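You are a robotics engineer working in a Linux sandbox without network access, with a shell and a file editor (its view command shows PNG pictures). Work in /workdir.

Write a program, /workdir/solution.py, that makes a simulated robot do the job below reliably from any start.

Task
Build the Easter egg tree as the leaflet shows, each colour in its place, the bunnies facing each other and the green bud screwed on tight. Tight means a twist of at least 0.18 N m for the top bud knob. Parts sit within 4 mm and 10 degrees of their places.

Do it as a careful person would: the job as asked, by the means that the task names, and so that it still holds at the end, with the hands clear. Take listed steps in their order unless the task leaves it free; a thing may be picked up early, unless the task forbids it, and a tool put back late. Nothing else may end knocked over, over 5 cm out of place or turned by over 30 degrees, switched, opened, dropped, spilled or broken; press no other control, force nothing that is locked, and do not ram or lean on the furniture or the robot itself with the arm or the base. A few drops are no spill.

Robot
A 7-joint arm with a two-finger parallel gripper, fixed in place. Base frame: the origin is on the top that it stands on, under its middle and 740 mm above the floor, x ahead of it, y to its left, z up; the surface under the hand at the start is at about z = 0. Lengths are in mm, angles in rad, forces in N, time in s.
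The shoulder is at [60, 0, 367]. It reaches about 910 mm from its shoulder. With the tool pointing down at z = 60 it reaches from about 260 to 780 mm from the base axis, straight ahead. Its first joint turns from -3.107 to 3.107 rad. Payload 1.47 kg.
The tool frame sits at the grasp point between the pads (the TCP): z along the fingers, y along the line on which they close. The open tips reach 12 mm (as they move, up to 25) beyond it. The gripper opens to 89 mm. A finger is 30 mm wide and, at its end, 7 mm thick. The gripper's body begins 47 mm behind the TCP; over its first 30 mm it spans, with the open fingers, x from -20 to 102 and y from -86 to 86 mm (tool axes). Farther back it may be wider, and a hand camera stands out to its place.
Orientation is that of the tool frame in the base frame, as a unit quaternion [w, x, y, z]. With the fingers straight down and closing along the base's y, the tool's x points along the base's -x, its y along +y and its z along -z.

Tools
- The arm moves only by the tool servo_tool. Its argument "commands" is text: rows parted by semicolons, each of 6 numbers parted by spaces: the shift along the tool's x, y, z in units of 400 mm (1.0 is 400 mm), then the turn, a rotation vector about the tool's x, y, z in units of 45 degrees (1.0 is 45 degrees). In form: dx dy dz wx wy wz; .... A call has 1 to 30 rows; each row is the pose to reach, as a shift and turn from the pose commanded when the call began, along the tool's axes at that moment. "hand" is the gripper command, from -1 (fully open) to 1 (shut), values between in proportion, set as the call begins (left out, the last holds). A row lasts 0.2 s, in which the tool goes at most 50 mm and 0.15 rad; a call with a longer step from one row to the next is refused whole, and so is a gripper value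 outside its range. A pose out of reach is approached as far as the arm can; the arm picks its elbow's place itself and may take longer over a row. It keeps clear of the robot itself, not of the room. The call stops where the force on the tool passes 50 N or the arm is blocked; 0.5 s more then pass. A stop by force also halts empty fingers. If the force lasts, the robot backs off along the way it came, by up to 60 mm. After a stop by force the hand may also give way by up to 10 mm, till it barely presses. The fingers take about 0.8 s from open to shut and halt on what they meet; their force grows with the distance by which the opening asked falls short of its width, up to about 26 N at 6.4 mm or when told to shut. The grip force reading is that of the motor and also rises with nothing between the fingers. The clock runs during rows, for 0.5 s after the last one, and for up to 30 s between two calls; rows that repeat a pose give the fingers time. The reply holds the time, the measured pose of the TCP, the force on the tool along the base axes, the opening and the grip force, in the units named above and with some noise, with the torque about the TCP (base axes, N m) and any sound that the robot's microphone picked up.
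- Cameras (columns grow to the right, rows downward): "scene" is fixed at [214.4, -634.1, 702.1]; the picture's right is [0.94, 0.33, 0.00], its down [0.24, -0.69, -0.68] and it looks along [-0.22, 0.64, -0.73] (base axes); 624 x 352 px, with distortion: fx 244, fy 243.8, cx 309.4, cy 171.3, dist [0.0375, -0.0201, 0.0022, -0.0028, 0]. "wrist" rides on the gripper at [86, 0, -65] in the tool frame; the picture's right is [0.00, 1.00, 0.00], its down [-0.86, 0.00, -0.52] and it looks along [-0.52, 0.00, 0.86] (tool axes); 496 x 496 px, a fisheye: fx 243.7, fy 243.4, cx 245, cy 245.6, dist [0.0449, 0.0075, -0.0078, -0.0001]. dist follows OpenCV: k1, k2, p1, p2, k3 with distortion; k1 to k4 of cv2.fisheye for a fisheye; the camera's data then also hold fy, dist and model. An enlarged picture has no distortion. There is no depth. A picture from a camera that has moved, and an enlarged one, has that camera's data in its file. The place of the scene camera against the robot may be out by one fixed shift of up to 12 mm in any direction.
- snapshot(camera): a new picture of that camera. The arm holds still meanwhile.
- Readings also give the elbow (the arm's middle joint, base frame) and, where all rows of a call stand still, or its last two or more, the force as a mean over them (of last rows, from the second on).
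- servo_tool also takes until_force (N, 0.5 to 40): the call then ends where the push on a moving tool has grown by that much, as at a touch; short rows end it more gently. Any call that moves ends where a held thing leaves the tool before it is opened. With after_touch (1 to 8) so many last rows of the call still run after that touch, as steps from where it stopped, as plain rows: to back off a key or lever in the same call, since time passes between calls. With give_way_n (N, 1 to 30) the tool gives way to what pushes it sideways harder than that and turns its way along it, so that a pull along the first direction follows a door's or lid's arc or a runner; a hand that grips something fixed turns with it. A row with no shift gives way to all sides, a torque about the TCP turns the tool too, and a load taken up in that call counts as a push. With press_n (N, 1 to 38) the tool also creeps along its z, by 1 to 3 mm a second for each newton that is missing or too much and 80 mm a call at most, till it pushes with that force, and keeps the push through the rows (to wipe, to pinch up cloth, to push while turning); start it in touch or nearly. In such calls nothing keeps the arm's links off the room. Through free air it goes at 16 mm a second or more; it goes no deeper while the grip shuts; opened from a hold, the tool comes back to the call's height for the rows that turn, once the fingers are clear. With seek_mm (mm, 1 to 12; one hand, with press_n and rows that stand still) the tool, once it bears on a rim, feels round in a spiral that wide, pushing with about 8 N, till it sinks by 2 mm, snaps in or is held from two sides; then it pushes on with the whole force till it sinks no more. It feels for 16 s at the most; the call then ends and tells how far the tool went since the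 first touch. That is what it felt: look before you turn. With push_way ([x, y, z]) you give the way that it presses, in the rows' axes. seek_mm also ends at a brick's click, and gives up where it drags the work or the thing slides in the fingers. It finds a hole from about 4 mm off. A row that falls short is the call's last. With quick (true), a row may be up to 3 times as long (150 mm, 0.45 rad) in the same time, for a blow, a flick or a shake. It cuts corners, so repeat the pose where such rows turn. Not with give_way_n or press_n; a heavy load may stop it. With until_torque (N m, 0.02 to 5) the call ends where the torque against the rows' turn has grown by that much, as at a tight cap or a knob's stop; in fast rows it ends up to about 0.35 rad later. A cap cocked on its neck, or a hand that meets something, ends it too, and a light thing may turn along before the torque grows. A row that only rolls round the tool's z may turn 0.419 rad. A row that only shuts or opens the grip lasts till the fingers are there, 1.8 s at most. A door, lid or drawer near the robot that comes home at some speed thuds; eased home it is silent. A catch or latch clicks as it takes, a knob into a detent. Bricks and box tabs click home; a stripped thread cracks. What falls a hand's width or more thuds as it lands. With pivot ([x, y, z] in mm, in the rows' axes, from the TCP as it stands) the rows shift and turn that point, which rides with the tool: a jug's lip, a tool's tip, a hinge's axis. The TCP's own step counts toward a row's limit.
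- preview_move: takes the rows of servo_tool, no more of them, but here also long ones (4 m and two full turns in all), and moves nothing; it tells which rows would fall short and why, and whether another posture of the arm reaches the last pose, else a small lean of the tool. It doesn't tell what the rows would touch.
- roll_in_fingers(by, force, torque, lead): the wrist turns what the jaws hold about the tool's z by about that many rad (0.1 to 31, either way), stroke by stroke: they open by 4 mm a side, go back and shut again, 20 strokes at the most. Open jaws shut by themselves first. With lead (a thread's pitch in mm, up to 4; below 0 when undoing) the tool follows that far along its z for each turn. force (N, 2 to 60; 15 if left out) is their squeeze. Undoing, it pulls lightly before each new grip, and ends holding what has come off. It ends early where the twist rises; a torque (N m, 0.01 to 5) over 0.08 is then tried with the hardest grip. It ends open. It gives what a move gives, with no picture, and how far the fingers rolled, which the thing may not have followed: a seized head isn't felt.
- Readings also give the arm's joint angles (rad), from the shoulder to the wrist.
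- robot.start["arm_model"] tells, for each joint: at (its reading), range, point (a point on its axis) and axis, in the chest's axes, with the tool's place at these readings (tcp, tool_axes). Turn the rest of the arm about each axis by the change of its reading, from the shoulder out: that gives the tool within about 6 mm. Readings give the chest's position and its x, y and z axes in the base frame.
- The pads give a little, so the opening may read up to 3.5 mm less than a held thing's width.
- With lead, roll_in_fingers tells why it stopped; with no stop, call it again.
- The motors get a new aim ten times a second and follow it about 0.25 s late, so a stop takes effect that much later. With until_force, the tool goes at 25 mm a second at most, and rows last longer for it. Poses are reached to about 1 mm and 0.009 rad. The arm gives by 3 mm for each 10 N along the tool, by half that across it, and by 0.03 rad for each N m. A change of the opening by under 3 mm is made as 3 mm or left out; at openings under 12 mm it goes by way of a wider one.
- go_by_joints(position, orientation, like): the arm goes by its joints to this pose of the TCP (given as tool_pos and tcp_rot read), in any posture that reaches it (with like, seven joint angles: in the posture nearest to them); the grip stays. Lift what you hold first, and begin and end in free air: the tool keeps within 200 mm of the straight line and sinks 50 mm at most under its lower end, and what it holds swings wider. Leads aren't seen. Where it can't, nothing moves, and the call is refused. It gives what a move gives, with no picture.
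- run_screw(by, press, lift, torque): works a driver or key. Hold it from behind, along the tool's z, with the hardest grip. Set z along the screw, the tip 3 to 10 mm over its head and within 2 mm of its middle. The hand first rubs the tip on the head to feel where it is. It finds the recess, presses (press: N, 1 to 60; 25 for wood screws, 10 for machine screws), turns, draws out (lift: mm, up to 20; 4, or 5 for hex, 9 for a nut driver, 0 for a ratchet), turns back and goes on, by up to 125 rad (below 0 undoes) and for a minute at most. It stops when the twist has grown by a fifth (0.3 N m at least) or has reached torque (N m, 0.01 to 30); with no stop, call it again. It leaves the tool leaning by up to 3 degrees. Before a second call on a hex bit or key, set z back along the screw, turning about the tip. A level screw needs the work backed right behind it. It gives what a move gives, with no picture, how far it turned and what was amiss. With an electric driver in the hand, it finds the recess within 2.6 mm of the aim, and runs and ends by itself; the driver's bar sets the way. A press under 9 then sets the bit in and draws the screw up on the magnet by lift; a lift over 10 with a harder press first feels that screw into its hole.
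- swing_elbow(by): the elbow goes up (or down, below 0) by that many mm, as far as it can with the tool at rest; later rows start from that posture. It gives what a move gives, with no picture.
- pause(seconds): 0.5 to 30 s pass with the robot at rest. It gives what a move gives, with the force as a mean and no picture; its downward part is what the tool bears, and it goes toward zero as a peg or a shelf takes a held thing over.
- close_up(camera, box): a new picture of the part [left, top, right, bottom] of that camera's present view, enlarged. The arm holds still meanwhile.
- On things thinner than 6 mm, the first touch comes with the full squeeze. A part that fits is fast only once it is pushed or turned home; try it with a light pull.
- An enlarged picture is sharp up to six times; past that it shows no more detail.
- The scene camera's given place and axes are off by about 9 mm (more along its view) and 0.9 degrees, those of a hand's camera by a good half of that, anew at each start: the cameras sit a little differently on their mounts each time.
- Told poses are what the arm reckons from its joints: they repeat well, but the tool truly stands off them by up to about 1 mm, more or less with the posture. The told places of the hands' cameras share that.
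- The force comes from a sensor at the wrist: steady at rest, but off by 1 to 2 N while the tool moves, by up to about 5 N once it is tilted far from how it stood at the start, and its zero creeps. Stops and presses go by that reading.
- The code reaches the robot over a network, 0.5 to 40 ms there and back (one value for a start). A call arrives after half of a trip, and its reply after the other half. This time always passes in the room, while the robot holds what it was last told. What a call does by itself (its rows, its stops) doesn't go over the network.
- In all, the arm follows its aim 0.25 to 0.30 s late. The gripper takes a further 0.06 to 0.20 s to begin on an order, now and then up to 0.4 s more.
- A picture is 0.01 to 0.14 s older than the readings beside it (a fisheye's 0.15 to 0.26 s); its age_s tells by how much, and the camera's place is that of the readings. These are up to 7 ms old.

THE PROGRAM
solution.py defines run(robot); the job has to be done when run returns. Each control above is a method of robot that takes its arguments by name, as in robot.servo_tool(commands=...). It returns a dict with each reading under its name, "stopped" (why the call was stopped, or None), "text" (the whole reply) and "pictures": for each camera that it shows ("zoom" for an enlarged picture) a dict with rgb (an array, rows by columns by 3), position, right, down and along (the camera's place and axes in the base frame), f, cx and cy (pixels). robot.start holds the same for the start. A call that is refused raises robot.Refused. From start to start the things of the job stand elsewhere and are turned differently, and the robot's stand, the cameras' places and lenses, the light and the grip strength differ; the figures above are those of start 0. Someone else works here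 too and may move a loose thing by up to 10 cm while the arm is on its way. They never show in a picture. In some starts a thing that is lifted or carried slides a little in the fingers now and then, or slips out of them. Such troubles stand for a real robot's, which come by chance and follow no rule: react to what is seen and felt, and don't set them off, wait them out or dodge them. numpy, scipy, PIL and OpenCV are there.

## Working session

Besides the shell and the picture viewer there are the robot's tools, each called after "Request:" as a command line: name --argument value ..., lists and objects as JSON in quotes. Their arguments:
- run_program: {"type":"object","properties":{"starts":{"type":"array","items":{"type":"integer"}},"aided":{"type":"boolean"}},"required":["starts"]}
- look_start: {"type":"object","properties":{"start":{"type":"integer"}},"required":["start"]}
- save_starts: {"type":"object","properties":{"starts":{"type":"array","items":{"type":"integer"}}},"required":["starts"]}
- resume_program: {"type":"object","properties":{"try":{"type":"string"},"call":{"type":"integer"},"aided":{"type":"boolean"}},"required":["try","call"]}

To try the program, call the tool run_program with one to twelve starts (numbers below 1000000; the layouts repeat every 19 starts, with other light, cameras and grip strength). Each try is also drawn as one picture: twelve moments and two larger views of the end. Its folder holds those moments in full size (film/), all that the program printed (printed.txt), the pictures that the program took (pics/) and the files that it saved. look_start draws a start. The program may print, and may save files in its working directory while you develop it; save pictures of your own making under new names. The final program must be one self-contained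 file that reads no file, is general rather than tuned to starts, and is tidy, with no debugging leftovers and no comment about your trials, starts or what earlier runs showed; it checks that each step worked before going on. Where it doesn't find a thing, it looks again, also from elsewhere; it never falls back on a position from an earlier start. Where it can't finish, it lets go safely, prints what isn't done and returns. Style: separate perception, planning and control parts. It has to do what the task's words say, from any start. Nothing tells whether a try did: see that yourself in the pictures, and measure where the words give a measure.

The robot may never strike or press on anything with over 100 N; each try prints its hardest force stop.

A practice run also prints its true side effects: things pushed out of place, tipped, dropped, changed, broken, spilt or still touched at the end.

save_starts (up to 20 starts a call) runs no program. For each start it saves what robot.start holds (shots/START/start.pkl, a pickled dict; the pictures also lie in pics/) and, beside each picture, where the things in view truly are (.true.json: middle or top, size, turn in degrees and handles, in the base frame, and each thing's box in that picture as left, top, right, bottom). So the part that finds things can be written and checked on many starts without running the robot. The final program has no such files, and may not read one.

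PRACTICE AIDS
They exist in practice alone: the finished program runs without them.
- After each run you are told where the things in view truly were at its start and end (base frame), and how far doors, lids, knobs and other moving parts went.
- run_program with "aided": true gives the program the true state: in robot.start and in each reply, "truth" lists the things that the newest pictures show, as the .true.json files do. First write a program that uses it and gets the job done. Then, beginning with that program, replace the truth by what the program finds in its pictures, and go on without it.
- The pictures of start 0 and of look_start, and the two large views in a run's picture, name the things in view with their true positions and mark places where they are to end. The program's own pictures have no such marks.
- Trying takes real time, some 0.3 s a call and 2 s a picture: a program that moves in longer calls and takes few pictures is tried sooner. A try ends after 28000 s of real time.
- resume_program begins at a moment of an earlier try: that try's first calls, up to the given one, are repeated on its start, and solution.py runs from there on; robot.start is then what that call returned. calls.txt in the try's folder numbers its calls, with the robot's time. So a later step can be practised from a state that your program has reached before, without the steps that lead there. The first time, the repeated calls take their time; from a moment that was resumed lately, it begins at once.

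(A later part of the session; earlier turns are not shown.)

```bash
cd /workdir; sed -n 1,400p src/c_perception.py
```

```text
# ======================================================================================
# Perception
# ======================================================================================

# Each colour: log(R/G) and log(B/G) against the table's wood, their spread, and the range of its log brightness.
COLOURS = {
    "wood": (0.0, 0.0, 0.035, -1.3, 0.6), "timber": (0.15, -0.18, 0.035, -0.7, 0.4),
    "brown": (0.24, -0.17, 0.06, -2.0, -0.4), "clay": (0.44, -0.18, 0.06, -1.3, 0.2),
    "red": (1.05, 0.2, 0.17, -1.6, 0.2), "white": (-0.1, 0.21, 0.04, -0.7, 1.0),
    "green": (-0.38, -0.24, 0.06, -1.4, 0.4), "leaf": (-0.66, -0.3, 0.08, -1.8, 0.2),
    "blue": (-0.54, 0.5, 0.11, -1.2, 0.6), "purple": (0.1, 0.7, 0.1, -1.2, 0.6),
    "pink": (0.36, 0.37, 0.08, -1.0, 0.6), "yellow": (0.02, -0.75, 0.12, -1.2, 0.5),
    "dark": (-0.08, 0.15, 0.1, -5.0, -1.2), "glossy brown": (0.15, 0.0, 0.035, -1.3, -0.45),
}
COLOUR_INDEX = {name: i for i, name in enumerate(COLOURS)}
COLOUR_TABLE = np.array(list(COLOURS.values()), np.float32).T
MOUNT_SPREAD = [6, 6, 6, 0.5, 0.5, 0.5]
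LOOKALIKES = {"brown": ["glossy brown", "timber"], "timber": ["brown"], "clay": ["red"], "green": ["leaf"], "leaf": ["green"]}


@dataclass(eq=False)
class Thing:
    """A thing of some kind at a pose: in the base frame, or in the tool's frame if it is in the hand."""

    kind: Kind
    pose: np.ndarray
    in_hand: bool = False

    @property
    def centre(self):
        return apply(self.pose, self.kind.centre)

    @property
    def upright(self):
        return self.pose[2, 2] > 0.9


def log_colour(rgb):
    logs = np.log(np.maximum(rgb, 0) + 3)
    return logs[..., 0] - logs[..., 1], logs[..., 2] - logs[..., 1], logs.mean(-1)


def wood_colour(images):
    """The log colour of the table in these pictures, or None where too little of it shows."""
    u, v, light = log_colour(np.concatenate([image[::3, ::3].reshape(-1, 3) for image in images]).astype(np.float32))
    wood = (u > 0.02) & (u < 0.25) & (v < -0.16) & (v > -0.42) & (light > 4.1)
    return np.array([np.median(channel[wood]) for channel in (u, v, light)]) if wood.mean() > 0.04 else None


class Camera:
    """What is known of the hand camera: the error of its mount and the colour of the table's wood."""

    def __init__(self):
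        self.error, self.calibrated = np.eye(4), False
        self.wood = np.array([0.13, -0.27, 4.8])

    @property
    def mount(self):
        return CAMERA_MOUNT @ self.error


class View:
    """A picture of the hand camera, with the pose of the hand that took it, its fingers and what they held."""

    def __init__(self, camera, picture, gap, held=None):
        self.camera, self.picture, self.gap = camera, picture, gap
        self.hand = [Thing(fingers_kind(gap), UPRIGHT, True)] + ([held] if held else [])
        left, _, right = np.linalg.svd(np.c_[picture["right"], picture["down"], picture["along"]])
        self.tool = pose(picture["position"], left @ right) @ inv(CAMERA_MOUNT)
        self.place = tuple(np.round(np.asarray(picture["position"]) / 2))
        self.image = cv2.GaussianBlur(picture["rgb"].astype(np.float32), (0, 0), 0.7)
        self.size, self.wide = np.array(self.image.shape[1::-1]), picture.get("model") == "fisheye"
        wood = wood_colour([self.image])
        self.wood_light = camera.wood[2] if wood is None else wood[2]

    def sees(self, thing):
        """The pose of a thing in the camera's frame."""
        return inv(self.camera.mount if thing.in_hand else self.tool @ self.camera.mount) @ thing.pose

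    def pixels(self, points):
        return project(self.picture, points)

    def contains(self, pixels, border):
        inside = ((pixels > border) & (pixels < self.size - 1 - border)).all(-1)
        if self.wide:
            inside &= norm(pixels - self.size / 2, axis=-1) < 0.53 * self.size[0]
        return inside

    def shares(self, rgb):
        """For each pixel, how likely each of the colours is."""
        u, v, light = (channel[..., None] for channel in log_colour(rgb))
        mean_u, mean_v, spread, darkest, brightest = COLOUR_TABLE
        variance = spread**2 + (1.5 * np.exp(-light)) ** 2
        light = light - np.float32(self.wood_light)
        u, v = u - np.float32(self.camera.wood[0]), v - np.float32(self.camera.wood[1])
        misfit = np.sqrt(((u - mean_u) ** 2 + (v - mean_v) ** 2) / (variance + 0.05**2)
                         + (light - np.clip(light, darkest, brightest)) ** 2 / 0.2**2)
        likelihood = np.exp(-2.5 * (misfit - misfit.min(-1, keepdims=True)))
        return likelihood / likelihood.sum(-1, keepdims=True)

    def colours(self):
        return self.shares(self.image).astype(np.float16)


def project(picture, points):
    """The pixels of points that are given in the camera's frame."""
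    if picture.get("model") == "fisheye":
        off_axis = np.hypot(points[..., 0], points[..., 1]) + 1e-9
        angle = np.arctan2(off_axis, points[..., 2]).clip(max=1.5)
        plane = points[..., :2] * (angle * np.polyval([*picture["dist"][3::-1], 1], angle**2) / off_axis)[..., None]
    else:
        plane = points[..., :2] / np.maximum(points[..., 2:], 1.0)
    return plane * [picture["f"], picture.get("fy", picture["f"])] + [picture["cx"], picture["cy"]]


def share_of(shares, colour, shaded=False):
    """The share of a colour and of those that pass for it; in the shade, brown and leaf green look just dark."""
    names = [colour, *LOOKALIKES.get(colour, [])] + ["dark"] * (shaded and colour in ("brown", "leaf"))
    return sum(shares[..., COLOUR_INDEX[name]] for name in names)


def sample(image, pixels, how=cv2.INTER_LINEAR):
    pixels = pixels.astype(np.float32)
    return cv2.remap(image, pixels[..., 0], pixels[..., 1], how, borderMode=cv2.BORDER_REPLICATE)


def hidden(view, points, things, margin):
    """Which points, given in the camera's frame, one of the things covers."""
    covered = np.zeros(len(points), bool)
    directions = unit(points)
    for thing in things:
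        frame = view.sees(thing)
        centre = apply(frame, thing.kind.centre)
        near = ~covered & (norm(np.cross(directions, centre), axis=1) < thing.kind.radius + 2 * margin)
        if near.any():
            back = inv(frame)
            local = apply(back, points[near])
            covered[near] = np.any([solid.hides(back[:3, 3], local, margin) for solid in thing.kind.solids], 0)
    return covered


# ---- Fitting models to the edges in pictures ----------------------------------------------------


class Guess:
    """A thing whose pose is to be fitted. spread: how far it may be off along and about the axes of frame."""

    def __init__(self, thing, spread, frame=None, views=None):
        self.thing, self.first, self.views = thing, thing.pose, views
        self.frame = pose(thing.centre) if frame is None else frame
        self.spread = np.r_[spread[:3], np.radians(spread[3:])]
        self.tally = {}  # for each view: how many points of its outline lie on edges, and of how many

    def support(self, views=None):
        """The share of its outline that lies on edges of the pictures."""
        good, sought = np.sum([(0, 0)] + [self.tally.get(view, (0, 0)) for view in views or self.tally], 0)
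        return good / max(sought, 15)

    def move(self, change):
        self.thing.pose = self.frame @ from_vector(change) @ inv(self.frame) @ self.first


def outline_samples(view, thing, others, spacing):
    """Points on the visible outline of a thing: (piece, points in its frame, pixels, outward normals)."""
    frame = view.sees(thing)
    eye = inv(frame)[:3, 3]
    for piece in [solid for solid in thing.kind.solids if solid.colour] + thing.kind.rims:
        ends = piece.outline(eye)
        ends = ends[(apply(frame, ends)[..., 2] > 15).all(1)]
        if not len(ends):
            continue
        lengths = norm(np.diff(view.pixels(apply(frame, ends)), axis=1)[:, 0], axis=1).clip(1e-6, 3000)
        total = np.cumsum(lengths)
        at = np.arange(spacing / 2, total[-1], spacing)
        edge = np.searchsorted(total, at)
        way = ends[edge, 1] - ends[edge, 0]
        points = ends[edge, 1] - ((total[edge] - at) / lengths[edge])[:, None] * way
        pixels = view.pixels(apply(frame, points))
        keep = view.contains(pixels, 8)
        for solid in thing.kind.solids:
            if solid is not piece and isinstance(piece, Solid) and keep.any():
                keep[keep] = ~solid.hides(eye, points[keep], 0.25)
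        if keep.any():
            keep[keep] = ~hidden(view, apply(frame, points[keep]), others, 0.6)
        if keep.any():
            points, pixels, way = points[keep], pixels[keep], unit(way[keep])
            normals = unit(view.pixels(apply(frame, points + 0.1 * way)) - pixels)[:, ::-1] * [1, -1]
            inward = view.pixels(apply(frame, points + 0.1 * unit(piece.centre - points))) - pixels
            yield piece, points, pixels, -normals * np.sign((normals * inward).sum(1))[:, None]


def find_edges(view, colour, pixels, normals, reach):
    """Along each normal, the offset to the edge where that colour ends (None: where a dark opening ends)."""
    steps = np.arange(-np.ceil(reach.max()) - 4, np.ceil(reach.max()) + 4.1, 0.5)
    lines = pixels[:, None] + steps[:, None] * normals[:, None]
    across = 1.5 * (normals[:, ::-1] * [1, -1])[:, None]
    profile = sum(sample(view.image, lines + k * across, cv2.INTER_CUBIC) for k in (-1, 0, 1)) / 3
    slope = profile[:, 10:-6] - profile[:, 6:-10]
    strength = norm(slope, axis=2)
    contrast = strength / (profile[:, 8:-8].mean(2) + 25)
    if colour:
        shares = view.shares(profile)
        fits = np.max([(share[:, :-16] + share[:, 4:-12] - share[:, 12:-4] - share[:, 16:]) / 2
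                       for share in (share_of(shares, colour, True), -0.7 * shares[..., COLOUR_INDEX["wood"]])], 0)
        fits = np.maximum(fits, 0.3 * (contrast > 0.2))
    else:
        fits = (slope.sum(2) > 0) * 1.0
    steps = steps[8:-8]
    usable = (fits > 0.25) & (contrast > 0.05) & (abs(steps) <= reach[:, None])
    usable[:, 1:-1] &= (strength[:, 1:-1] >= strength[:, :-2]) & (strength[:, 1:-1] > strength[:, 2:])
    usable[:, [0, -1]] = False
    score = usable * fits * np.sqrt(contrast) * np.exp(-((steps / reach[:, None]) ** 2))
    row, best = np.arange(len(pixels)), score.argmax(1).clip(1, len(steps) - 2)
    left, peak, right = (strength[row, best + k] for k in (-1, 0, 1))
    return steps[best] + 0.25 * (left - right) / np.minimum(left - 2 * peak + right, -1e-6), usable[row, best]


def pixel_rates(view, points, normals):
    """How far the pixels go along their normals for each mm that the points go along the camera's axes."""
    here = view.pixels(points)
    return np.stack([((view.pixels(points + 0.01 * axis) - here) * normals).sum(1) / 0.01 for axis in np.eye(3)], 1)


def match_outline(view, thing, others, reach):
    """The outline's points, the edges found for them within reach (mm), and how many were looked for."""
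    found, sought = [], 0
    for piece, points, pixels, normals in outline_samples(view, thing, others, 6):
        scale = norm(pixel_rates(view, apply(view.sees(thing), points), normals), axis=1)
        offsets, ok = find_edges(view, piece.colour, pixels, normals, (max(reach, 2 * piece.tolerance) * scale).clip(2.5, 45))
        found.append(np.c_[points, pixels + offsets[:, None] * normals, normals, np.full(len(ok), piece.tolerance)][ok])
        sought += len(points)
    return np.vstack(found) if found else np.zeros((0, 8)), sought


def fit(guesses, views, around=(), reaches=(4, 2, 1, 0.6), mount_spread=None):
    """Moves the guessed things, and the camera's mount if it has a spread, till outlines lie on edges.

    Each place from which pictures were taken may be a little off as well, as the arm's told poses are.
    """
    camera, first_error = views[0].camera, views[0].camera.error
    places = sorted({view.place for view in views})
    arm_spread = np.r_[[0.25] * 3, np.radians([0.05] * 3)] * (1 if len(places) > 1 else 1e-3)
    spreads = [guess.spread for guess in guesses] + [arm_spread] * len(places)
    spreads.append(np.full(6, 1e-7) if mount_spread is None else np.r_[mount_spread[:3], np.radians(mount_spread[3:])])
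    prior = 1 / np.concatenate(spreads) ** 2
    state = np.zeros((len(spreads), 6))
    for reach in reaches:
        matches = []
        for (g, guess), view in itertools.product(enumerate(guesses), views):
            if guess.views is None or view in guess.views:
                others = [thing for thing in (*around, *view.hand) if thing is not guess.thing]
                place = len(guesses) + places.index(view.place)
                matches.append((g, place, view, *match_outline(view, guess.thing, others, reach)))
        for _ in range(4):
            curvature, gradient = np.diag(prior), prior * state.ravel()
            for g, place, view, found, sought in matches:
                guesses[g].tally[view] = 0, sought
                if not len(found):
                    continue
                thing = guesses[g].thing
                frame = view.sees(thing) if thing.in_hand else from_vector(state[place]) @ view.sees(thing)
                points = apply(frame, found[:, :3])
                rates = pixel_rates(view, points, found[:, 5:7])
                scale = norm(rates, axis=1)
                misses = ((view.pixels(points) - found[:, 3:5]) * found[:, 5:7]).sum(1) / scale
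                rates /= scale[:, None]
                noise = np.hypot(0.4 / scale, found[:, 7])
                guesses[g].tally[view] = (abs(misses) < 3 * noise).sum(), sought
                noise = np.maximum(noise, reach / 4)
                weights = min(1, 60 / sought) / (noise**2 + misses**2)
                to_guess = inv(guesses[g].frame) @ thing.pose @ inv(frame)
                turned = rates @ to_guess[:3, :3].T
                jacobian = np.zeros((len(points), len(spreads), 6))
                jacobian[:, g] = np.c_[turned, np.cross(apply(to_guess, points) - state[g, :3], turned)]
                jacobian[:, -1] = -np.c_[rates, np.cross(points, rates)]
                jacobian[:, place] = 0 if thing.in_hand else -jacobian[:, -1]
                jacobian = jacobian.reshape(len(points), -1)
                curvature = curvature + jacobian.T @ (weights[:, None] * jacobian)
                gradient = gradient + jacobian.T @ (weights * misses)
            state -= np.linalg.solve(curvature, gradient).reshape(-1, 6)
            for guess, change in zip(guesses, state):
                guess.move(change)
            camera.error = first_error @ from_vector(state[-1])


# ---- Finding things by their silhouettes --------------------------------------------------------


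def paint(canvas, pixels, value):
    """Fills the convex hull of the pixels."""
    hull = cv2.convexHull(np.clip(pixels, -3000, 3000).astype(np.float32))
    cv2.fillConvexPoly(canvas, np.round(hull * 16).astype(np.int32), value, cv2.LINE_8, 4)


def ground_grid(centre, cells, cell):
    """Points on a level square that reaches so many cells each way from centre; rows run along y."""
    y, x = np.mgrid[-cells:cells + 1, -cells:cells + 1] * cell
    return np.dstack([x, y, 0 * x]) + centre


class Evidence:
    """The colours in a view, less the pixels that lie beyond the table or that known things account for."""

    def __init__(self, view, known=(), table=None):
        self.view = view
        self.camera = view.tool @ view.camera.mount
        self.shares = view.colours
        self.colour, self.colour_share, self.plan_pixels = None, None, None
        pixels = np.dstack(np.meshgrid(*map(np.arange, view.size)))
        self.telling = view.contains(pixels, 1).astype(np.float32)
        if table:
            edge = rectangle(*(2 * table.half - 24))
            self.telling *= self.silhouette([prism(edge, -0.1, 0)], view.sees(Thing(None, table.frame)))
        for thing in view.hand:
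            self.cover(thing, 5)
        for thing in known:
            self.cover(thing)

    def silhouette(self, solids, frame):
        mask = np.zeros(self.telling.shape, np.uint8)
        for solid in solids:
            ends = apply(frame, solid.outline(inv(frame)[:3, 3]))
            points = np.linspace(ends[:, 0], ends[:, 1], 2 + int(solid.radius / 6)).reshape(-1, 3)
            points[:, 2] = points[:, 2].clip(min=3)
            if (points[:, 2] > 3).any():
                paint(mask, self.view.pixels(points), 1)
        return mask

    def cover(self, thing, grow=2):
        mask = self.silhouette(thing.kind.solids, self.view.sees(thing))
        self.telling[cv2.dilate(mask, np.ones((2 * grow + 1,) * 2, np.uint8)) > 0] = 0

    def share(self, colour):
        """How likely each pixel is to show a thing of that colour; the bore of a brown sleeve looks dark."""
        if colour != self.colour:
            self.colour, self.colour_share = colour, share_of(self.shares, colour, colour == "brown").astype(np.float32)
        return self.colour_share

    def verdict(self, colour):
        """Per pixel: 1 where the colour shows, -0.8 where the bare table does, -0.4 elsewhere."""
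        return 1.4 * self.share(colour) - 0.4 - 0.4 * self.shares[..., COLOUR_INDEX["wood"]]

    def pixels(self, points):
        local = apply(inv(self.camera), points)
        return np.where(local[..., 2:] > 10, self.view.pixels(local), -9).astype(np.float32)

    def read(self, image, pixels):
        """The image's values at the pixels, and whether they tell anything."""
        telling = sample(self.telling, pixels)
        return sample(image, pixels) * telling, telling

    def sharpness(self, point):
        """Pixels for each mm at a point of the base frame; 0 where the view tells nothing near it."""
        pixels = self.pixels(ground_grid(point, 2, 10))
        telling = sample(self.telling, pixels)
        if not telling[1:4, 1:4].any() or pixels.min() == -9:
            return 0.0
        area = abs(np.linalg.det([pixels[2, 3] - pixels[2, 2], pixels[3, 2] - pixels[2, 2]]))
        return np.sqrt(area) / 10 * telling.mean()


PLAN = ground_grid((300, 0, 14), 230, 4)


def overhead_map(evidence, colour):
    """The share of a colour over the whole workplace, just above the table, as the mean of all views."""
    shares = weights = 0
    for each in evidence:
        if each.plan_pixels is None:
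            each.plan_pixels = each.pixels(PLAN)
        share, telling = each.read(each.share(colour), each.plan_pixels)
        weight = (each.view.picture["f"] / 250) ** 2
        shares, weights = shares + weight * share, weights + weight * telling
    return shares / np.maximum(weights, 0.9)


@dataclass(eq=False)
class Match:
    """A pose at which a kind explains so many square mm of colour, a share fill of its silhouette."""

    kind: Kind
    pose: np.ndarray
    area: float
    fill: float


def matches(evidence, kind, site, radius, cell):
    """The best place within radius of site for each attitude and turn of a kind, the best of all first."""
    site = np.asarray(site, float)
    ranked = sorted(((each.sharpness(site + [0, 0, 10]), i) for i, each in enumerate(evidence)), reverse=True)
    chosen = [(evidence[i], sharpness) for sharpness, i in ranked[:6] if sharpness > 0.05]
    if not chosen:
        return []
    colours = [kind.colour, *LOOKALIKES.get(kind.colour, [])]
    solids = [solid for solid in kind.solids if solid.colour in colours]
    play = int(np.ceil(radius / cell))
    half = int((kind.radius + min(np.ptp(np.vstack([s.points for s in solids])[:, 2]), 90) + 8) / cell)
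```

```bash
cd /workdir; sed -n 400,724p src/c_perception.py
```

```text
    half = int((kind.radius + min(np.ptp(np.vstack([s.points for s in solids])[:, 2]), 90) + 8) / cell)
    grid = ground_grid(site, half + play, cell)
    patches = [each.read(each.verdict(kind.colour), each.pixels(grid)) for each, _ in chosen]
    weights = np.array([sharpness for _, sharpness in chosen]) ** 2
    weights /= weights.sum()

    def attempt(attitude, angle):
        rest = pose(site) @ turn("z", angle) @ kind.resting(attitude)
        clouds = [apply(rest, solid.points) - site for solid in solids]
        score, shadows = 0, []
        for (each, _), (verdict, _), weight in zip(chosen, patches, weights):
            eye, shadow = each.camera[:3, 3] - site, np.zeros((2 * half + 1,) * 2, np.float32)
            for cloud in clouds:
                stretch = eye[2] / np.maximum(eye[2] - cloud[:, 2:], 5)
                paint(shadow, (eye[:2] + (cloud[:, :2] - eye[:2]) * stretch) / cell + half, 1)
            x, y, w, h = cv2.boundingRect(shadow.astype(np.uint8))
            if w:
                window = verdict[y:y + h + 2 * play, x:x + w + 2 * play].astype(np.float32)
                score = score + weight * cv2.matchTemplate(window, shadow[y:y + h, x:x + w], cv2.TM_CCORR)
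            shadows.append(shadow)
        row, col = np.unravel_index(np.argmax(score), (2 * play + 1,) * 2)
        seen = sum(weight * (shadow * telling[row:row + 2 * half + 1, col:col + 2 * half + 1]).sum()
                   for shadow, (_, telling), weight in zip(shadows, patches, weights))
        return Match(kind, shift((col - play) * cell, (row - play) * cell) @ rest,
                     np.max(score) * cell**2, np.max(score) / max(seen, 1))

    step = 7.5 if kind.radius > 60 else 20
    found = []
    for attitude in [UPRIGHT, *kind.lying]:
        period = (kind.period or step) if attitude is UPRIGHT else 360
        tried = {angle: attempt(attitude, angle) for angle in np.arange(0, period, step)}
        best = max(tried, key=lambda angle: tried[angle].area)
        for centre in {best, (best + 180) % 360} & set(tried):
            finer = [attempt(attitude, centre + k * step / 3) for k in (-1, 1) if len(tried) > 1]
            found.append(max([tried[centre], *finer], key=lambda match: match.area))
    return sorted(found, key=lambda match: -match.area)


def blobs(evidence, colour):
    """The centres and radii of the patches of a colour on the table, the largest first."""
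    _, labels, stats, _ = cv2.connectedComponentsWithStats((overhead_map(evidence, colour) > 0.4).astype(np.uint8))
    order = [i for i in np.argsort(-stats[:, cv2.CC_STAT_AREA]) if i and stats[i, cv2.CC_STAT_AREA] >= 8]
    return [cv2.minEnclosingCircle(PLAN[labels == i][:, :2].astype(np.float32)) for i in order[:12]]


@dataclass(eq=False)
class Table:
    frame: np.ndarray
    half: np.ndarray

    def margin(self, points):
        """How far inside the table's edge the points are."""
        return (self.half - abs(apply(inv(self.frame), points)[..., :2])).min(-1)


def find_table(evidence):
    """The rectangle round the wood that is about as bright as the wood before the robot; the floor is darker."""
    grid, sums, weights = ground_grid((300, 0, 0), 200, 6), 0, 0
    for each in evidence:
        pixels = each.pixels(grid)
        share, telling = each.read(each.share("wood"), pixels)
        sums, weights = sums + np.array([share, each.read(each.view.image.mean(2), pixels)[0]]), weights + telling
    share, light = sums / weights.clip(1)
    before = (share > 0.7) & (norm(grid - [350, 0, 0], axis=2) < 230)
    if before.sum() < 200:
        return None
    wood = (share > 0.7) & (light > 0.68 * np.median(light[before]))
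    _, labels = cv2.connectedComponents(cv2.morphologyEx(wood.astype(np.uint8), cv2.MORPH_OPEN, np.ones((5, 5), np.uint8)))
    in_reach = (grid[..., 0] > 0) & (norm(grid - FIRST_AXIS, axis=2) < 500)
    points = grid[np.isin(labels, labels[in_reach]) & (labels > 0)]
    angle = cv2.minAreaRect(points[:, :2].astype(np.float32))[2]
    bounds = {a: np.percentile(apply(turn("z", -a), points)[:, :2], [0.5, 99.5], axis=0)
              for a in angle + np.arange(-4, 4.1, 0.5)}
    angle = min(bounds, key=lambda a: np.ptp(bounds[a], axis=0).prod())
    return Table(turn("z", angle) @ shift(*bounds[angle].mean(0)), np.ptp(bounds[angle], axis=0) / 2 + 4)


def find_large(evidence, kind):
    """The stand or the leaflet, roughly: the best match on the largest patches of its colour."""
    found = [match for centre, radius in blobs(evidence, kind.colour)[:2] if radius > 50
             for match in matches(evidence, kind, (*centre, 0), 100, 5)[:1]]
    best = max(found, key=lambda match: match.area, default=None)
    if best is None or best.fill < 0.3:
        return None
    return Thing(kind, matches(evidence, kind, (*best.pose[:2, 3], 0), 20, 3)[0].pose)


def find_parts(evidence, kinds, floor, confirm):
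    """Loose parts of the listed kinds: again and again the match that explains most, if the edges bear it out.

    floor gives the height of the ground at a place; confirm fits a thing to the edges and returns its support.
    """
    found = []
    for colour in dict.fromkeys(kind.colour for kind in sorted(kinds, key=lambda kind: -kind.radius)):
        wanted, tried = [kind for kind in kinds if kind.colour == colour], {}
        while wanted:
            options = []
            for (centre, radius), kind in itertools.product(blobs(evidence, colour), dict.fromkeys(wanted)):
                key = (kind, *np.round([*centre, radius]))
                if key not in tried and radius > 0.25 * kind.radius:
                    play = min(100, 15 + max(0, radius - 0.8 * kind.radius) + max(0, kind.radius - radius) * 0.6)
                    cell = 2.5 if max(play, kind.radius) > 60 else 1.5
                    tried[key] = [match for match in matches(evidence, kind, (*centre, floor(centre)), play, cell)
                                  if match.fill > 0.22 and match.area > 110]
                options += [key] if tried.get(key) else []
            if not options:
                break
            key = max(options, key=lambda key: tried[key][0].area)
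            rivals = [(match.area, Thing(match.kind, match.pose)) for match in tried[key]
                      if match.area > 0.7 * tried[key][0].area]
            rivals = [(confirm(thing), area * (1 if thing.upright else 0.85), thing) for area, thing in rivals]
            support, _, thing = max(rivals, key=lambda rival: rival[0] * rival[1])
            tried[key] = []
            if support > 0.5:
                found.append(thing)
                wanted.remove(thing.kind)
                for each in evidence:
                    each.cover(thing, 1)
                tried = {key: value for key, value in tried.items()
                         if norm(np.array(key[1:3]) - thing.centre[:2]) > key[3] + thing.kind.radius}
    return found


# ---- The scene ----------------------------------------------------------------------------------


def presence(view, thing, others):
    """The share of a thing's visible bulk that shows its colour; None if too little of it is in view."""
    solids = [solid for solid in thing.kind.solids if solid.colour == thing.kind.colour]
    points = np.vstack([solid.centre + scale * (solid.points[::3] - solid.centre) for solid in solids for scale in (0.3, 0.7)])
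    points = apply(view.sees(thing), points)
    pixels = view.pixels(points)
    seen = view.contains(pixels, 2) & (points[:, 2] > 10)
    seen[seen] = ~hidden(view, points[seen], [*others, *view.hand], 1.0)
    if seen.mean() < 0.15:
        return None
    return share_of(view.shares(sample(view.image, pixels[seen][None])), thing.kind.colour, True).mean()


def levelled(thing):
    """The pose of a lying round part, turned about its own axis so that its y is level."""
    if thing.upright or thing.kind.period:
        return thing.pose
    axis = thing.pose[:3, 2]
    side = unit(np.cross([0, 0, 1], axis))
    return pose(thing.pose[:3, 3], np.c_[np.cross(side, axis), side, axis])


class Scene:
    """Where everything is believed to be: the loose parts, and for each step that is done its part."""

    def __init__(self):
        self.base = Thing(ROBOT_BASE, UPRIGHT)
        self.table = self.leaflet = self.stand = None
        self.loose, self.built = [], {}

    def fixtures(self):
        return [thing for thing in (self.leaflet, self.stand, *self.built.values()) if thing]

    def things(self, without=None):
        return [thing for thing in self.fixtures() + self.loose if thing is not without]

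    def occluders(self):
        return [self.base, *self.things()]

    def seat(self, step):
        if step.support:
            return self.built[step.support].pose @ inv(step.support.seat) @ step.seat
        return self.stand.pose @ step.seat

    def floor(self, place):
        """The height of what a loose part at that place rests on."""
        x, y, _ = apply(inv(self.stand.pose), (*place, 0))
        return STAND_TOP if abs(x) < 125 and abs(y) < 55 else 0.0

    def move_stand(self, frame):
        """Gives the stand a new pose and takes the built parts along."""
        for thing in self.built.values():
            thing.pose = frame @ inv(self.stand.pose) @ thing.pose
        self.stand = Thing(STAND, frame)

    def find_fixtures(self, views):
        """Finds the table, the leaflet and the stand in views of the whole workplace; returns whether it did."""
        camera, wide = views[0].camera, [view for view in views if view.wide]
        self.table = self.table if camera.calibrated else find_table([Evidence(view, [self.base]) for view in wide])
        evidence = [Evidence(view, [self.base], self.table) for view in wide]
        self.leaflet = find_large(evidence, LEAFLET) or self.leaflet
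        if camera.calibrated and self.track_stand(views, 4) > 0.65:
            return True
        stand = find_large(evidence, STAND)
        if not (self.table and stand and self.leaflet):
            return False
        options, first_error = [], camera.error
        for angle in (0, 180):
            guess, camera.error = Guess(Thing(STAND, stand.pose @ turn("z", angle)), [8, 8, 1, 0.1, 0.1, 3]), first_error
            fit([guess], views, [self.base], (12, 8, 5, 3, 2), None if camera.calibrated else MOUNT_SPREAD)
            options.append((guess.support(), guess.thing.pose, camera.error))
        support, frame, camera.error = max(options, key=lambda option: option[0])
        if support > 0.45:
            self.move_stand(frame)
        return support > 0.45

    def calibrate(self, stand_views, finger_views):
        """Finds the error of the camera's mount from how it sees the stand and the fingers."""
        guesses = [Guess(view.hand[0], [0.3, 0.1, 0.3, 0.2, 0.2, 0.2], views=[view]) for view in finger_views]
        guesses.append(Guess(self.stand, [8, 8, 1, 0.1, 0.1, 3], views=stand_views))
        fit(guesses, stand_views + finger_views, self.occluders(), (8, 5, 3, 2, 1, 0.6), MOUNT_SPREAD)
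        return min(guesses[-1].support([view]) for view in stand_views) > 0.5

    def find_loose(self, views, kinds):
        """Finds the parts of these kinds that lie about; returns the patches (centre, radius) that call for a closer look."""
        fit([Guess(self.leaflet, [15, 15, 0.5, 0.1, 0.1, 4])], [view for view in views if view.wide],
            [self.base, self.stand], (20, 10, 5, 3))
        evidence = [Evidence(view, [self.base, *self.fixtures()], self.table) for view in views]

        def confirm(part):
            sharpest = [each.view for each in sorted(evidence, key=lambda each: -each.sharpness(part.centre))[:5]]
            support = self.locate(part, sharpest, 4).support()
            if 0.2 < support < 0.6:
                leaning = Guess(Thing(part.kind, part.pose), [5, 5, 8, 8, 8, 5])
                fit([leaning], sharpest, self.occluders(), (10, 6, 4, 2, 1.2, 0.7))
                if leaning.support() - 0.15 > support:
                    support, part.pose = leaning.support() - 0.15, levelled(leaning.thing)
            return support

        self.loose = []
        self.loose = find_parts(evidence, kinds, self.floor, confirm)
        patches = [(part.centre, part.kind.radius) for part in self.loose if not part.upright and part.kind is not BUD]
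        for kind in dict.fromkeys(kinds):
            if kinds.count(kind) > [part.kind for part in self.loose].count(kind):
                patches += [(np.array([*centre, 15]), kind.radius) for centre, _ in blobs(evidence, kind.colour)[:2]]
        return patches

    def locate(self, part, views, reach):
        """Fits a loose part that is at most about reach off."""
        lean, spin = (0.2, 5 if part.kind.period else 0.01) if part.upright else (3, 5)
        guess = Guess(part, [reach, reach, 1 if part.upright else 1.5, lean, lean, spin])
        fit([guess], views, self.occluders(), [r for r in (6, 4, 2) if r <= reach] + [1.2, 0.7])
        part.pose = levelled(part)
        return guess

    def track_stand(self, views, reach):
        """Fits the stand anew; returns its support."""
        guess = Guess(Thing(STAND, self.stand.pose), [reach, reach, 0.5, 0.08, 0.08, reach / 2], self.stand.pose @ shift(*POST, 80))
        fit([guess], views, [self.base, *self.things(self.stand)], [r for r in (5, 3) if r <= 1.5 * reach] + [1.5, 0.7])
        if guess.support() > 0.4:
            self.move_stand(guess.thing.pose)
        return guess.support()

    def track_branch(self, step, views):
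        """Fits a built branch, which may have tipped to either side on the post; returns its support."""
        branch, options = self.built[step], []
        seat = self.seat(step)
        level = seat @ turn("z", heading((inv(seat) @ branch.pose)[:2, 0])) @ shift(0, 0, BRANCH_THICKNESS / 2)
        for angle in (0, -ROCKING, ROCKING):
            self.place_branch(step, level @ turn("y", angle) @ shift(0, 0, -BRANCH_THICKNESS / 2))
            guess = Guess(branch, [0.6, 0.6, 0.7, 0.8, 0.8, 2], level)
            fit([guess], views, self.occluders(), (4, 2, 1.2, 0.7))
            options.append((guess.support(), branch.pose))
        support, frame = max(options, key=lambda option: option[0])
        self.place_branch(step, frame)
        return support

    def place_branch(self, step, frame):
        """Gives a built branch a new pose and takes its eggs along."""
        self.built[step].pose = frame
        for other, egg in self.built.items():
            if other.support is step:
                egg.pose = self.seat(other)

    def track_held(self, held, views, play):
        """Fits the part in the hand within play; it counts as having slid only if that fits clearly better."""
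        tool, first = views[-1].tool, held.pose
        level = pose((0, 0, fingertip(views[-1].gap) - 12), tool[:3, :3].T) @ turn("z", heading(tool[:3, 1]) - 90)

        def attempt(spread, reaches, handicap, slide=UPRIGHT):
            held.pose = level @ slide @ inv(level) @ first
            guess = Guess(held, spread, level)
            fit([guess], views, self.occluders(), reaches)
            return guess.support() - handicap, held.pose

        options = [attempt(play * np.array([1, 0.7, 1, 2, 2, 1.5]), (1.2, 0.7), 0),
                   attempt([1, 0.3, 4, 1, 5, 0.6], (6, 3, 1.5, 0.7), 0.1)]
        if max(support for support, _ in options) < 0.6:
            options += [attempt([1.5, 0.3, 3, 1, 6, 0.6], (4, 2, 1.2, 0.7), 0.13, shift(0, 0, -drop) @ turn("y", angle))
                        for drop in (0, 5, 10) for angle in (-25, -12, 0, 12, 25)]
            options += [attempt([3, 2, 3, 5, 5, 5], (6, 4, 2, 1.2, 0.7), 0.18, turn(axis, angle))
                        for axis in "xz" for angle in (-8, 8)]
        support, frame = max(options, key=lambda option: option[0])
        held.pose = frame if support > 0.4 else first
        return support

    def sits(self, step, views):
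        """Whether the views show a built part at its place; None if they show too little of that place."""
        seat, others = self.seat(step), [self.base, *self.things(self.built[step])]
        part = Thing(step.kind, seat)
        shares = [share for view in views if (share := presence(view, part, others)) is not None]
        if not shares or np.median(shares) < 0.35:
            return False if shares else None
        guess = Guess(part, [1.5, 1.5, 3, 2.5, 2.5, 2.5 if part.kind.period else 0.01])
        fit([guess], views, others, (6, 3, 1.5, 0.8))
        if guess.support() < 0.4:
            return None
        miss = part.centre - apply(seat, part.kind.centre)
        if step.support:
            play = norm(step.seat[:2, 3] - POST) * np.radians(ROCKING)
            miss[2] = max(0, abs((inv(self.stand.pose @ step.seat) @ part.pose)[2, 3]) - play)
        return bool(norm(miss) < PLACE_TOLERANCE and np.degrees(norm(to_vector(inv(seat) @ part.pose)[3:])) < ANGLE_TOLERANCE)

    def doubts(self, views):
        """The built steps that the views do not show as done. What is on the post is proved by the part on top."""
        for step in self.built:
            if step.kind in BRANCHES:
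                self.track_branch(step, views)
        topmost = [step for step in self.built if step.on_post][-1:]
        return [step for step in self.built if (not step.on_post or step in topmost) and self.sits(step, views) is False]

    def intruded(self, view, place):
        """Whether the view shows colours near a place that no known thing accounts for."""
        evidence = Evidence(view, [], self.table)
        for thing in self.occluders():
            evidence.cover(thing, 9)
        bare = evidence.shares[..., [COLOUR_INDEX[name] for name in ("wood", "timber", "dark")]].sum(-1).astype(np.float32)
        strange, _ = evidence.read(1 - bare, evidence.pixels(ground_grid((*place[:2], 10), 45, 2)))
        return cv2.erode((strange > 0.7).astype(np.uint8), np.ones((6, 6), np.uint8), borderValue=0).any()
```

```bash
cd /workdir; sed -n 1,330p src/d_planning.py
```

```text
# ======================================================================================
# Planning
# ======================================================================================

# ---- The arm ------------------------------------------------------------------------------------

UP = np.array([0.0, 0.0, 1.0])
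DOWN = pose(rotation=np.diag([1.0, -1.0, -1.0]))
SHOULDER = np.array([60.0, 0.0, 367.0])
UPPER_ARM, FOREARM, WRIST_TO_TOOL = np.array([[52.5, 0, 293], [-77.5, 0, 342.5], [-76, 0, 247]])
JOINT_LIMITS = np.array([[-3.05, -2.02, -3.05, -0.05, -3.05, -1.65, -3.05], [3.05, 2.05, 3.05, 3.15, 3.05, 3.1, 3.05]])


def from_polar(polar):
    """The tool's pose for (azimuth, radius, height, spin, tilt, roll) about the arm's first axis.

    With no spin the camera is on the far side of the hand; with a tilt above 0 it is raised.
    """
    azimuth, radius, height, spin, tilt, roll = polar
    return (pose(FIRST_AXIS) @ turn("z", azimuth) @ shift(radius, 0, height)
            @ turn("z", spin) @ DOWN @ turn("y", tilt) @ turn("x", roll))


def to_polar(tool):
    offset = tool[:3, 3] - FIRST_AXIS
    azimuth = heading(offset)
    spin, tilt, roll = Rotation.from_matrix((DOWN @ turn("z", -azimuth) @ tool)[:3, :3]).as_euler("ZYX", degrees=True)
    return np.array([azimuth, norm(offset[:2]), offset[2], -spin, tilt, roll])


def polar_line(start, end, step, angle_step):
    """Poses evenly spaced from one polar place to another, without the first."""
    probe = [from_polar(polar) for polar in np.linspace(start, end, 7)]
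    moves = np.array([to_vector(inv(a) @ b) for a, b in zip(probe, probe[1:])])
    count = 6 * max(norm(moves[:, :3], axis=1).max() / step, np.degrees(norm(moves[:, 3:], axis=1).max()) / angle_step)
    return [from_polar(polar) for polar in np.linspace(start, end, int(count) + 2)[1:]]


def joint_turns(axis, angles):
    return Rotation.from_rotvec(np.multiply.outer(angles, np.eye(3)[axis])).as_matrix()


def postures(tool):
    """Joint angles (rad) that put the tool there with the arm off the pole, for a range of angles of the last joint."""
    last = np.linspace(-3, 3, 61)
    wrist = tool[:3, :3] @ np.diag([-1.0, -1.0, 1.0]) @ joint_turns(2, -last)
    reach = tool[:3, 3] - wrist @ WRIST_TO_TOOL - SHOULDER
    line, upper, fore = unit(reach), norm(UPPER_ARM), norm(FOREARM)
    bend = ((reach * reach).sum(1) - upper**2 - fore**2) / (2 * upper * fore)
    elbow = np.arccos(bend.clip(-1, 1)) + np.arctan2(*UPPER_ARM[::2]) - np.arctan2(*FOREARM[::2])
    span = UPPER_ARM + joint_turns(1, elbow) @ FOREARM
    lean = np.arctan2(span[:, 0], span[:, 2])
    along = (line * wrist[:, :, 1]).sum(1)
    across = wrist[:, :, 1] - along[:, None] * line
    swivel = -along / np.tan(elbow - lean) / (norm(across, axis=1) + 1e-9)
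    found = []
    for side in (1, -1):
        out = (swivel[:, None] * unit(across)
               + side * np.sqrt((1 - swivel**2).clip(0))[:, None] * np.cross(line, unit(across)))
        arm = np.stack([out, np.cross(line, out), line], -1) @ joint_turns(1, -lean)
        rest = (arm @ joint_turns(1, elbow)).transpose(0, 2, 1) @ wrist
        spine = np.r_[np.linspace(0 * reach, arm @ UPPER_ARM, 4), np.linspace(arm @ UPPER_ARM, reach, 6)] + SHOULDER
        off_pole = norm(spine[..., :2] - POLE, axis=-1).min(0) > 115
        for sign in (1, -1):
            joints = np.c_[np.arctan2(sign * arm[:, 1, 2], sign * arm[:, 0, 2]), sign * np.arccos(arm[:, 2, 2].clip(-1, 1)),
                           np.arctan2(sign * arm[:, 2, 1], -sign * arm[:, 2, 0]), elbow,
                           np.arctan2(-rest[:, 0, 1], rest[:, 1, 1]), np.arctan2(-rest[:, 2, 0], rest[:, 2, 2]), last]
            found.append(joints[(abs(bend) < 1) & (abs(swivel) < 1) & off_pole])
    joints = np.vstack(found)
    return joints[((joints > JOINT_LIMITS[0]) & (joints < JOINT_LIMITS[1])).all(1)]


def swivel(joints):
    """How far the elbow is swung out of the upright plane, as the joints show it."""
    return np.degrees(np.hypot(joints[..., 2], joints[..., 4] / 2))


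def likely_posture(tool):
    """The posture with the elbow most nearly up, or None if the tool's pose is out of reach."""
    joints = postures(tool)
    joints = joints[abs(wrap(np.degrees(joints[:, 0]) - heading(tool[:3, 3] - FIRST_AXIS))) < 110]
    return joints[swivel(joints).argmin()] if len(joints) else None


def skeleton(joints):
    """The turns of all links, and the places of the elbow and the wrist."""
    turns = list(itertools.accumulate((joint_turns(2 - i % 2, angle) for i, angle in enumerate(joints)), np.matmul))
    elbow = SHOULDER + turns[2] @ UPPER_ARM
    return turns, elbow, elbow + turns[3] @ FOREARM


def tool_at(joints):
    turns, _, wrist = skeleton(joints)
    return pose(wrist + turns[5] @ WRIST_TO_TOOL, turns[6] * [-1, -1, 1])


def tracked(joints, tools):
    """The postures in which the arm follows these poses: it moves its joints as little as it can."""
    for aim in tools:
        for _ in range(3):
            (turns, elbow, wrist), tool = skeleton(joints), tool_at(joints)
            axes = np.array([frame[:, 2 - i % 2] for i, frame in enumerate(turns)])
            pivots = np.array([SHOULDER, SHOULDER, SHOULDER, elbow, wrist, wrist, tool[:3, 3]])
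            rates = np.c_[np.cross(axes, tool[:3, 3] - pivots) / 300, axes]
            miss = np.r_[(aim - tool)[:3, 3] / 300, to_vector(aim @ inv(tool))[3:]]
            step = rates @ np.linalg.solve(rates.T @ rates + 1e-4 * np.eye(6), miss)
            joints = (joints + step / max(1, abs(step).max() / 0.15)).clip(*JOINT_LIMITS)
        yield joints


def link_balls(joints):
    """Balls (x, y, z, radius) along the forearm and the wrist."""
    turns, elbow, wrist = skeleton(joints)
    flange = wrist + turns[5] @ (WRIST_TO_TOOL * [1, 0, 0])
    balls = np.r_[np.linspace([*elbow, 85], [*wrist, 65], 7), np.linspace([*wrist, 65], [*flange, 55], 3)]
    if abs(joints[5]) < 0.35:  # a nearly straight wrist may swing round to any side of the tool
        balls = np.r_[balls, moved_balls(pose(flange, turns[5]), np.c_[circle(76, n=8), np.full((8, 2), [0, 60])])]
    return balls


# ---- Keeping clear ------------------------------------------------------------------------------


def box_balls(low, high, spacing, radius=0.0):
    """Balls spread over the faces of a box."""
    axes = [np.linspace(a, b, int(np.ceil(abs(b - a) / spacing)) + 1) for a, b in zip(low, high)]
    points = np.stack(np.meshgrid(*axes), -1).reshape(-1, 3)
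    points = points[(np.isclose(points, low) | np.isclose(points, high)).any(1)]
    return np.c_[points, np.full(len(points), radius)]


HOUSING_BALLS = np.vstack([
    box_balls((-19, -50, -49), (25, 50, -77), 13, 2), box_balls((-34, -48, -81), (34, 48, -145), 17, 4),
    box_balls((-52, -30, -84), (-36, 30, -114), 15, 3), np.linspace((90, 0, -78, 24), (38, 0, -125, 16), 5),
    np.linspace((0, 0, -165, 46), (0, 0, -250, 46), 4)])
SIGHT_LINE = np.linspace((*CAMERA_MOUNT[:3, 3], 0), (26, 0, -8, 0), 12)


@functools.cache
def finger_balls(gap):
    inner, tip = gap / 2, fingertip(gap)
    knuckle = min(inner + 47, 84)
    bends = [(inner + 12, tip - 30), (inner + 22, tip - 38), (knuckle, tip - 62), (knuckle - 5, tip - 90)]
    link = np.vstack([np.linspace(a, b, 4) for a, b in zip(bends, bends[1:])])
    balls = np.vstack([box_balls((-13.5, inner + 2, tip - 2), (13.5, inner + 5, tip - 44), 6, 2),
                       box_balls((-14, inner + 11, tip - 22), (14, inner + 11, tip - 44), 9, 2),
                       [(x, y, z, 3) for x in (-16, 0, 16) for y, z in link]])
    return np.r_[balls, balls * [1, -1, 1, 1]]


def part_balls(kind):
    balls = []
    for piece in kind.blocks:
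        radius = min(piece.half.min(), 8)
        local = box_balls(radius - piece.half, piece.half - radius, 12, radius)
        balls.append(np.c_[apply(piece.frame, local[:, :3]), local[:, 3]])
    return np.vstack(balls)


def moved_balls(frame, balls):
    return np.c_[apply(frame, balls[:, :3]), balls[:, 3]]


def arm_balls(tool, gap):
    """The hand and the forearm as they are likely to be with the tool at that pose."""
    return np.r_[moved_balls(tool, np.r_[finger_balls(round(gap)), HOUSING_BALLS]), link_balls(likely_posture(tool))]


class Obstacles:
    """Distances from balls to some things, and to the walls and furniture that stand round the table."""

    FAR, OPEN_RADIUS = 60.0, 420.0

    def __init__(self, things, table=None):
        blocks = [(thing.pose @ piece.frame, piece) for thing in things for piece in thing.kind.blocks]
        self.table = table
        self.centres = np.array([frame[:3, 3] for frame, _ in blocks])
        self.axes = np.array([frame[:3, :3] for frame, _ in blocks])
        self.halves = np.array([piece.half for _, piece in blocks])
        self.corners = np.array([piece.corner for _, piece in blocks])
        self.extents = np.einsum("bij,bj->bi", abs(self.axes), self.halves)

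    def distances(self, balls):
        points, radii = balls[:, :3], balls[:, 3]
        low, high = (points - radii[:, None]).min(0) - self.FAR, (points + radii[:, None]).max(0) + self.FAR
        near = ((self.centres + self.extents > low) & (self.centres - self.extents < high)).all(1)
        nearest = np.full(len(balls), np.inf)
        if near.any():
            corners = self.corners[near, None]
            out = abs((points - self.centres[near, None]) @ self.axes[near]) - self.halves[near, None]
            x, y, z = out[..., 0] + corners, out[..., 1] + corners, out[..., 2]
            side = np.hypot(x.clip(0), y.clip(0)) + np.maximum(x, y).clip(max=0) - corners
            nearest = (np.hypot(side.clip(0), z.clip(0)) + np.maximum(side, z).clip(max=0)).min(0)
        if self.table:
            within = self.OPEN_RADIUS - norm(points[:, :2] - FIRST_AXIS[:2], axis=1)
            nearest = np.minimum(nearest, np.maximum(self.table.margin(points) - 15, within))
        return np.minimum(nearest - radii, self.FAR)


class Space:
    """The room that the hand and the arm have among the things on the table."""

    def __init__(self, things, table, reserved=None):
        """Nothing is to be put down among the balls reserved."""
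        self.room, self.base = Obstacles(things, table), Obstacles([Thing(ROBOT_BASE, UPRIGHT)])
        self.reserved, self.known_efforts = reserved, {}

    def clearance(self, tool, gap, load=None, joints=None):
        """The least distance of the hand, its load (balls in the tool's frame) and the arm from anything."""
        fingers, housing = moved_balls(tool, finger_balls(round(gap))), moved_balls(tool, HOUSING_BALLS)
        hand = np.r_[fingers, housing]
        gaps = [self.room.distances(hand).min(), self.base.distances(hand).min() - 5,
                (housing[:, 2] - housing[:, 3]).min(), (fingers[:, 2] - fingers[:, 3]).min() + 12]
        if load is not None:
            load = moved_balls(tool, load)
            gaps += [self.room.distances(load).min(), self.base.distances(load).min()]
        return min(gaps + ([] if joints is None else [self.arm_clearance(joints)]))

    def arm_clearance(self, joints):
        links = link_balls(joints)
        return min(self.room.distances(links).min(), (links[:, 2] - links[:, 3]).min())

    def free_run(self, joints, tools):
        """How many of these poses the arm can follow from its posture before its links stray too near to something."""
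        floor = min(self.arm_clearance(joints) - 1, 8)
        for count, (posture, tool) in enumerate(zip(tracked(joints, tools), tools)):
            room = self.arm_clearance(posture)
            if room < floor:
                plain = likely_posture(tool)
                if plain is None or room < min(self.arm_clearance(plain) - 6, 8):
                    return count
        return len(tools)

    def effort(self, tools, gap):
        """A cost for working at these poses, from tightness, awkward reach and a blocked view; None if it can't be."""
        key = (gap, np.round(tools, 3).tobytes())
        if key not in self.known_efforts:
            self.known_efforts[key] = self.reckon_effort(tools, gap)
        return self.known_efforts[key]

    def reckon_effort(self, tools, gap, least=2.0):
        spin = abs(to_polar(tools[0])[3])
        if spin > 166:
            return None
        tightest, strain = Obstacles.FAR, 0.0
        for i, tool in enumerate(tools):
            joints = None
            if i in (0, len(tools) - 1):
                joints = likely_posture(tool) if self.clearance(tool, gap) >= least else None
                if joints is None or swivel(joints) > 75:
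                    return None
                bend = joints[5] * np.cos(joints[4])
                strain = max(strain, (swivel(joints) / 28) ** 2 + max(0, 0.9 - joints[3]) * 4 + np.clip(0.25 - bend, 0, 0.3) * 12)
            tightest = min(tightest, self.clearance(tool, gap, joints=joints))
            if tightest < least:
                return None
        sight = self.room.distances(np.vstack([moved_balls(tool, SIGHT_LINE) for tool in tools[-3:]])).min()
        return strain + (spin / 115) ** 4 + max(0, 11 - tightest) ** 2 / 10 + np.clip(14 - sight, 0, 12) / 2

    def free_spots(self, kind, near, count=4):
        """Roomy places on the table, within easy reach, where a part of that kind can be put down."""
        spots = np.array([from_polar((azimuth, radius, 0, 0, 0, 0))[:3, 3]
                          for azimuth in range(-110, 111, 5) for radius in range(280, 600, 30)])
        balls = np.c_[spots + [0, 0, 12], np.full(len(spots), kind.radius + 20)]
        room = np.minimum(self.room.distances(balls), self.room.table.margin(spots) - kind.radius - 60)
        if self.reserved is not None:
            apart = norm(balls[:, None, :3] - self.reserved[:, :3], axis=2) - self.reserved[:, 3] - balls[:, 3:]
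            room = np.minimum(room, apart.min(1) - kind.radius)
        chosen = []
        for i in np.argsort(norm(spots - near, axis=1) / 25 + abs(norm(spots - FIRST_AXIS, axis=1) - 400) / 25 - room):
            if room[i] > 0 and all(norm(spots[i] - other) > 70 for other in chosen) and len(chosen) < count:
                chosen.append(spots[i])
        return chosen


# ---- Routes -------------------------------------------------------------------------------------


def explore(start, goal, is_clear):
    """A free way between two hemmed-in polar places, or None: random trees grow from both till they meet."""
    chance, scale = np.random.default_rng(0), np.array([5, 1, 1, 1.2, 2.5, 2.5])
    trees = [[[start]], [[goal]]]

    def nearest(tree, place):
        return tree[norm((np.array([path[-1] for path in tree]) - place) * scale, axis=1).argmin()]

    for attempt in range(3000):
        side = attempt % 2
        aim = trees[side][0][0] + chance.normal(0, [40, 120, 150, 50, 20, 0]) * chance.uniform(0.3, 1.3)
        aim[3] = np.clip(aim[3], -170, 170)
        path = nearest(trees[side], aim)
        path = path + [path[-1] + unit((aim - path[-1]) * scale) / scale * chance.uniform(15, 50)]
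        if is_clear(*path[-2:]):
            trees[side].append(path)
            other = nearest(trees[1 - side], path[-1])
            if is_clear(path[-1], other[-1]):
                ahead, places = (path + other[::-1])[::1 - 2 * side], []
                while len(ahead) > 1:
                    ahead = ahead[next((i for i in range(len(ahead) - 1, 1, -1) if is_clear(ahead[0], ahead[i])), 1):]
                    places.append(ahead[0])
                return places
    return None


def routes(space, start, goal, gap, load=None):
    """Collision-free lists of polar places from start to goal, the plain and roomy ones first."""
    ends = [from_polar(start), from_polar(goal)]
    end_room = [min(space.clearance(tool, gap, load, likely_posture(tool)) - 1.5, 5) for tool in ends]
    if likely_posture(ends[1]) is None or end_room[1] < -2:
        return

    @functools.cache
    def room_along(a, b, plenty):
        for tool in polar_line(np.array(a), np.array(b), 14, 4):
            needed = min([plenty] + [room + plenty / 130 * norm(tool[:2, 3] - end[:2, 3]) for room, end in zip(end_room, ends)])
            joints = likely_posture(tool)
            if joints is None or space.clearance(tool, gap, load, joints) < needed:
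                return False
        return True

    def is_clear(a, b, plenty=20):
        return room_along(tuple(a), tuple(b), plenty)

    def raised(polar, height, radii=(0, 1e3)):
        return np.r_[polar[0], np.clip(polar[1], *radii), max(polar[2], height), polar[3:]]

    if is_clear(start, goal):
        yield [goal]
```

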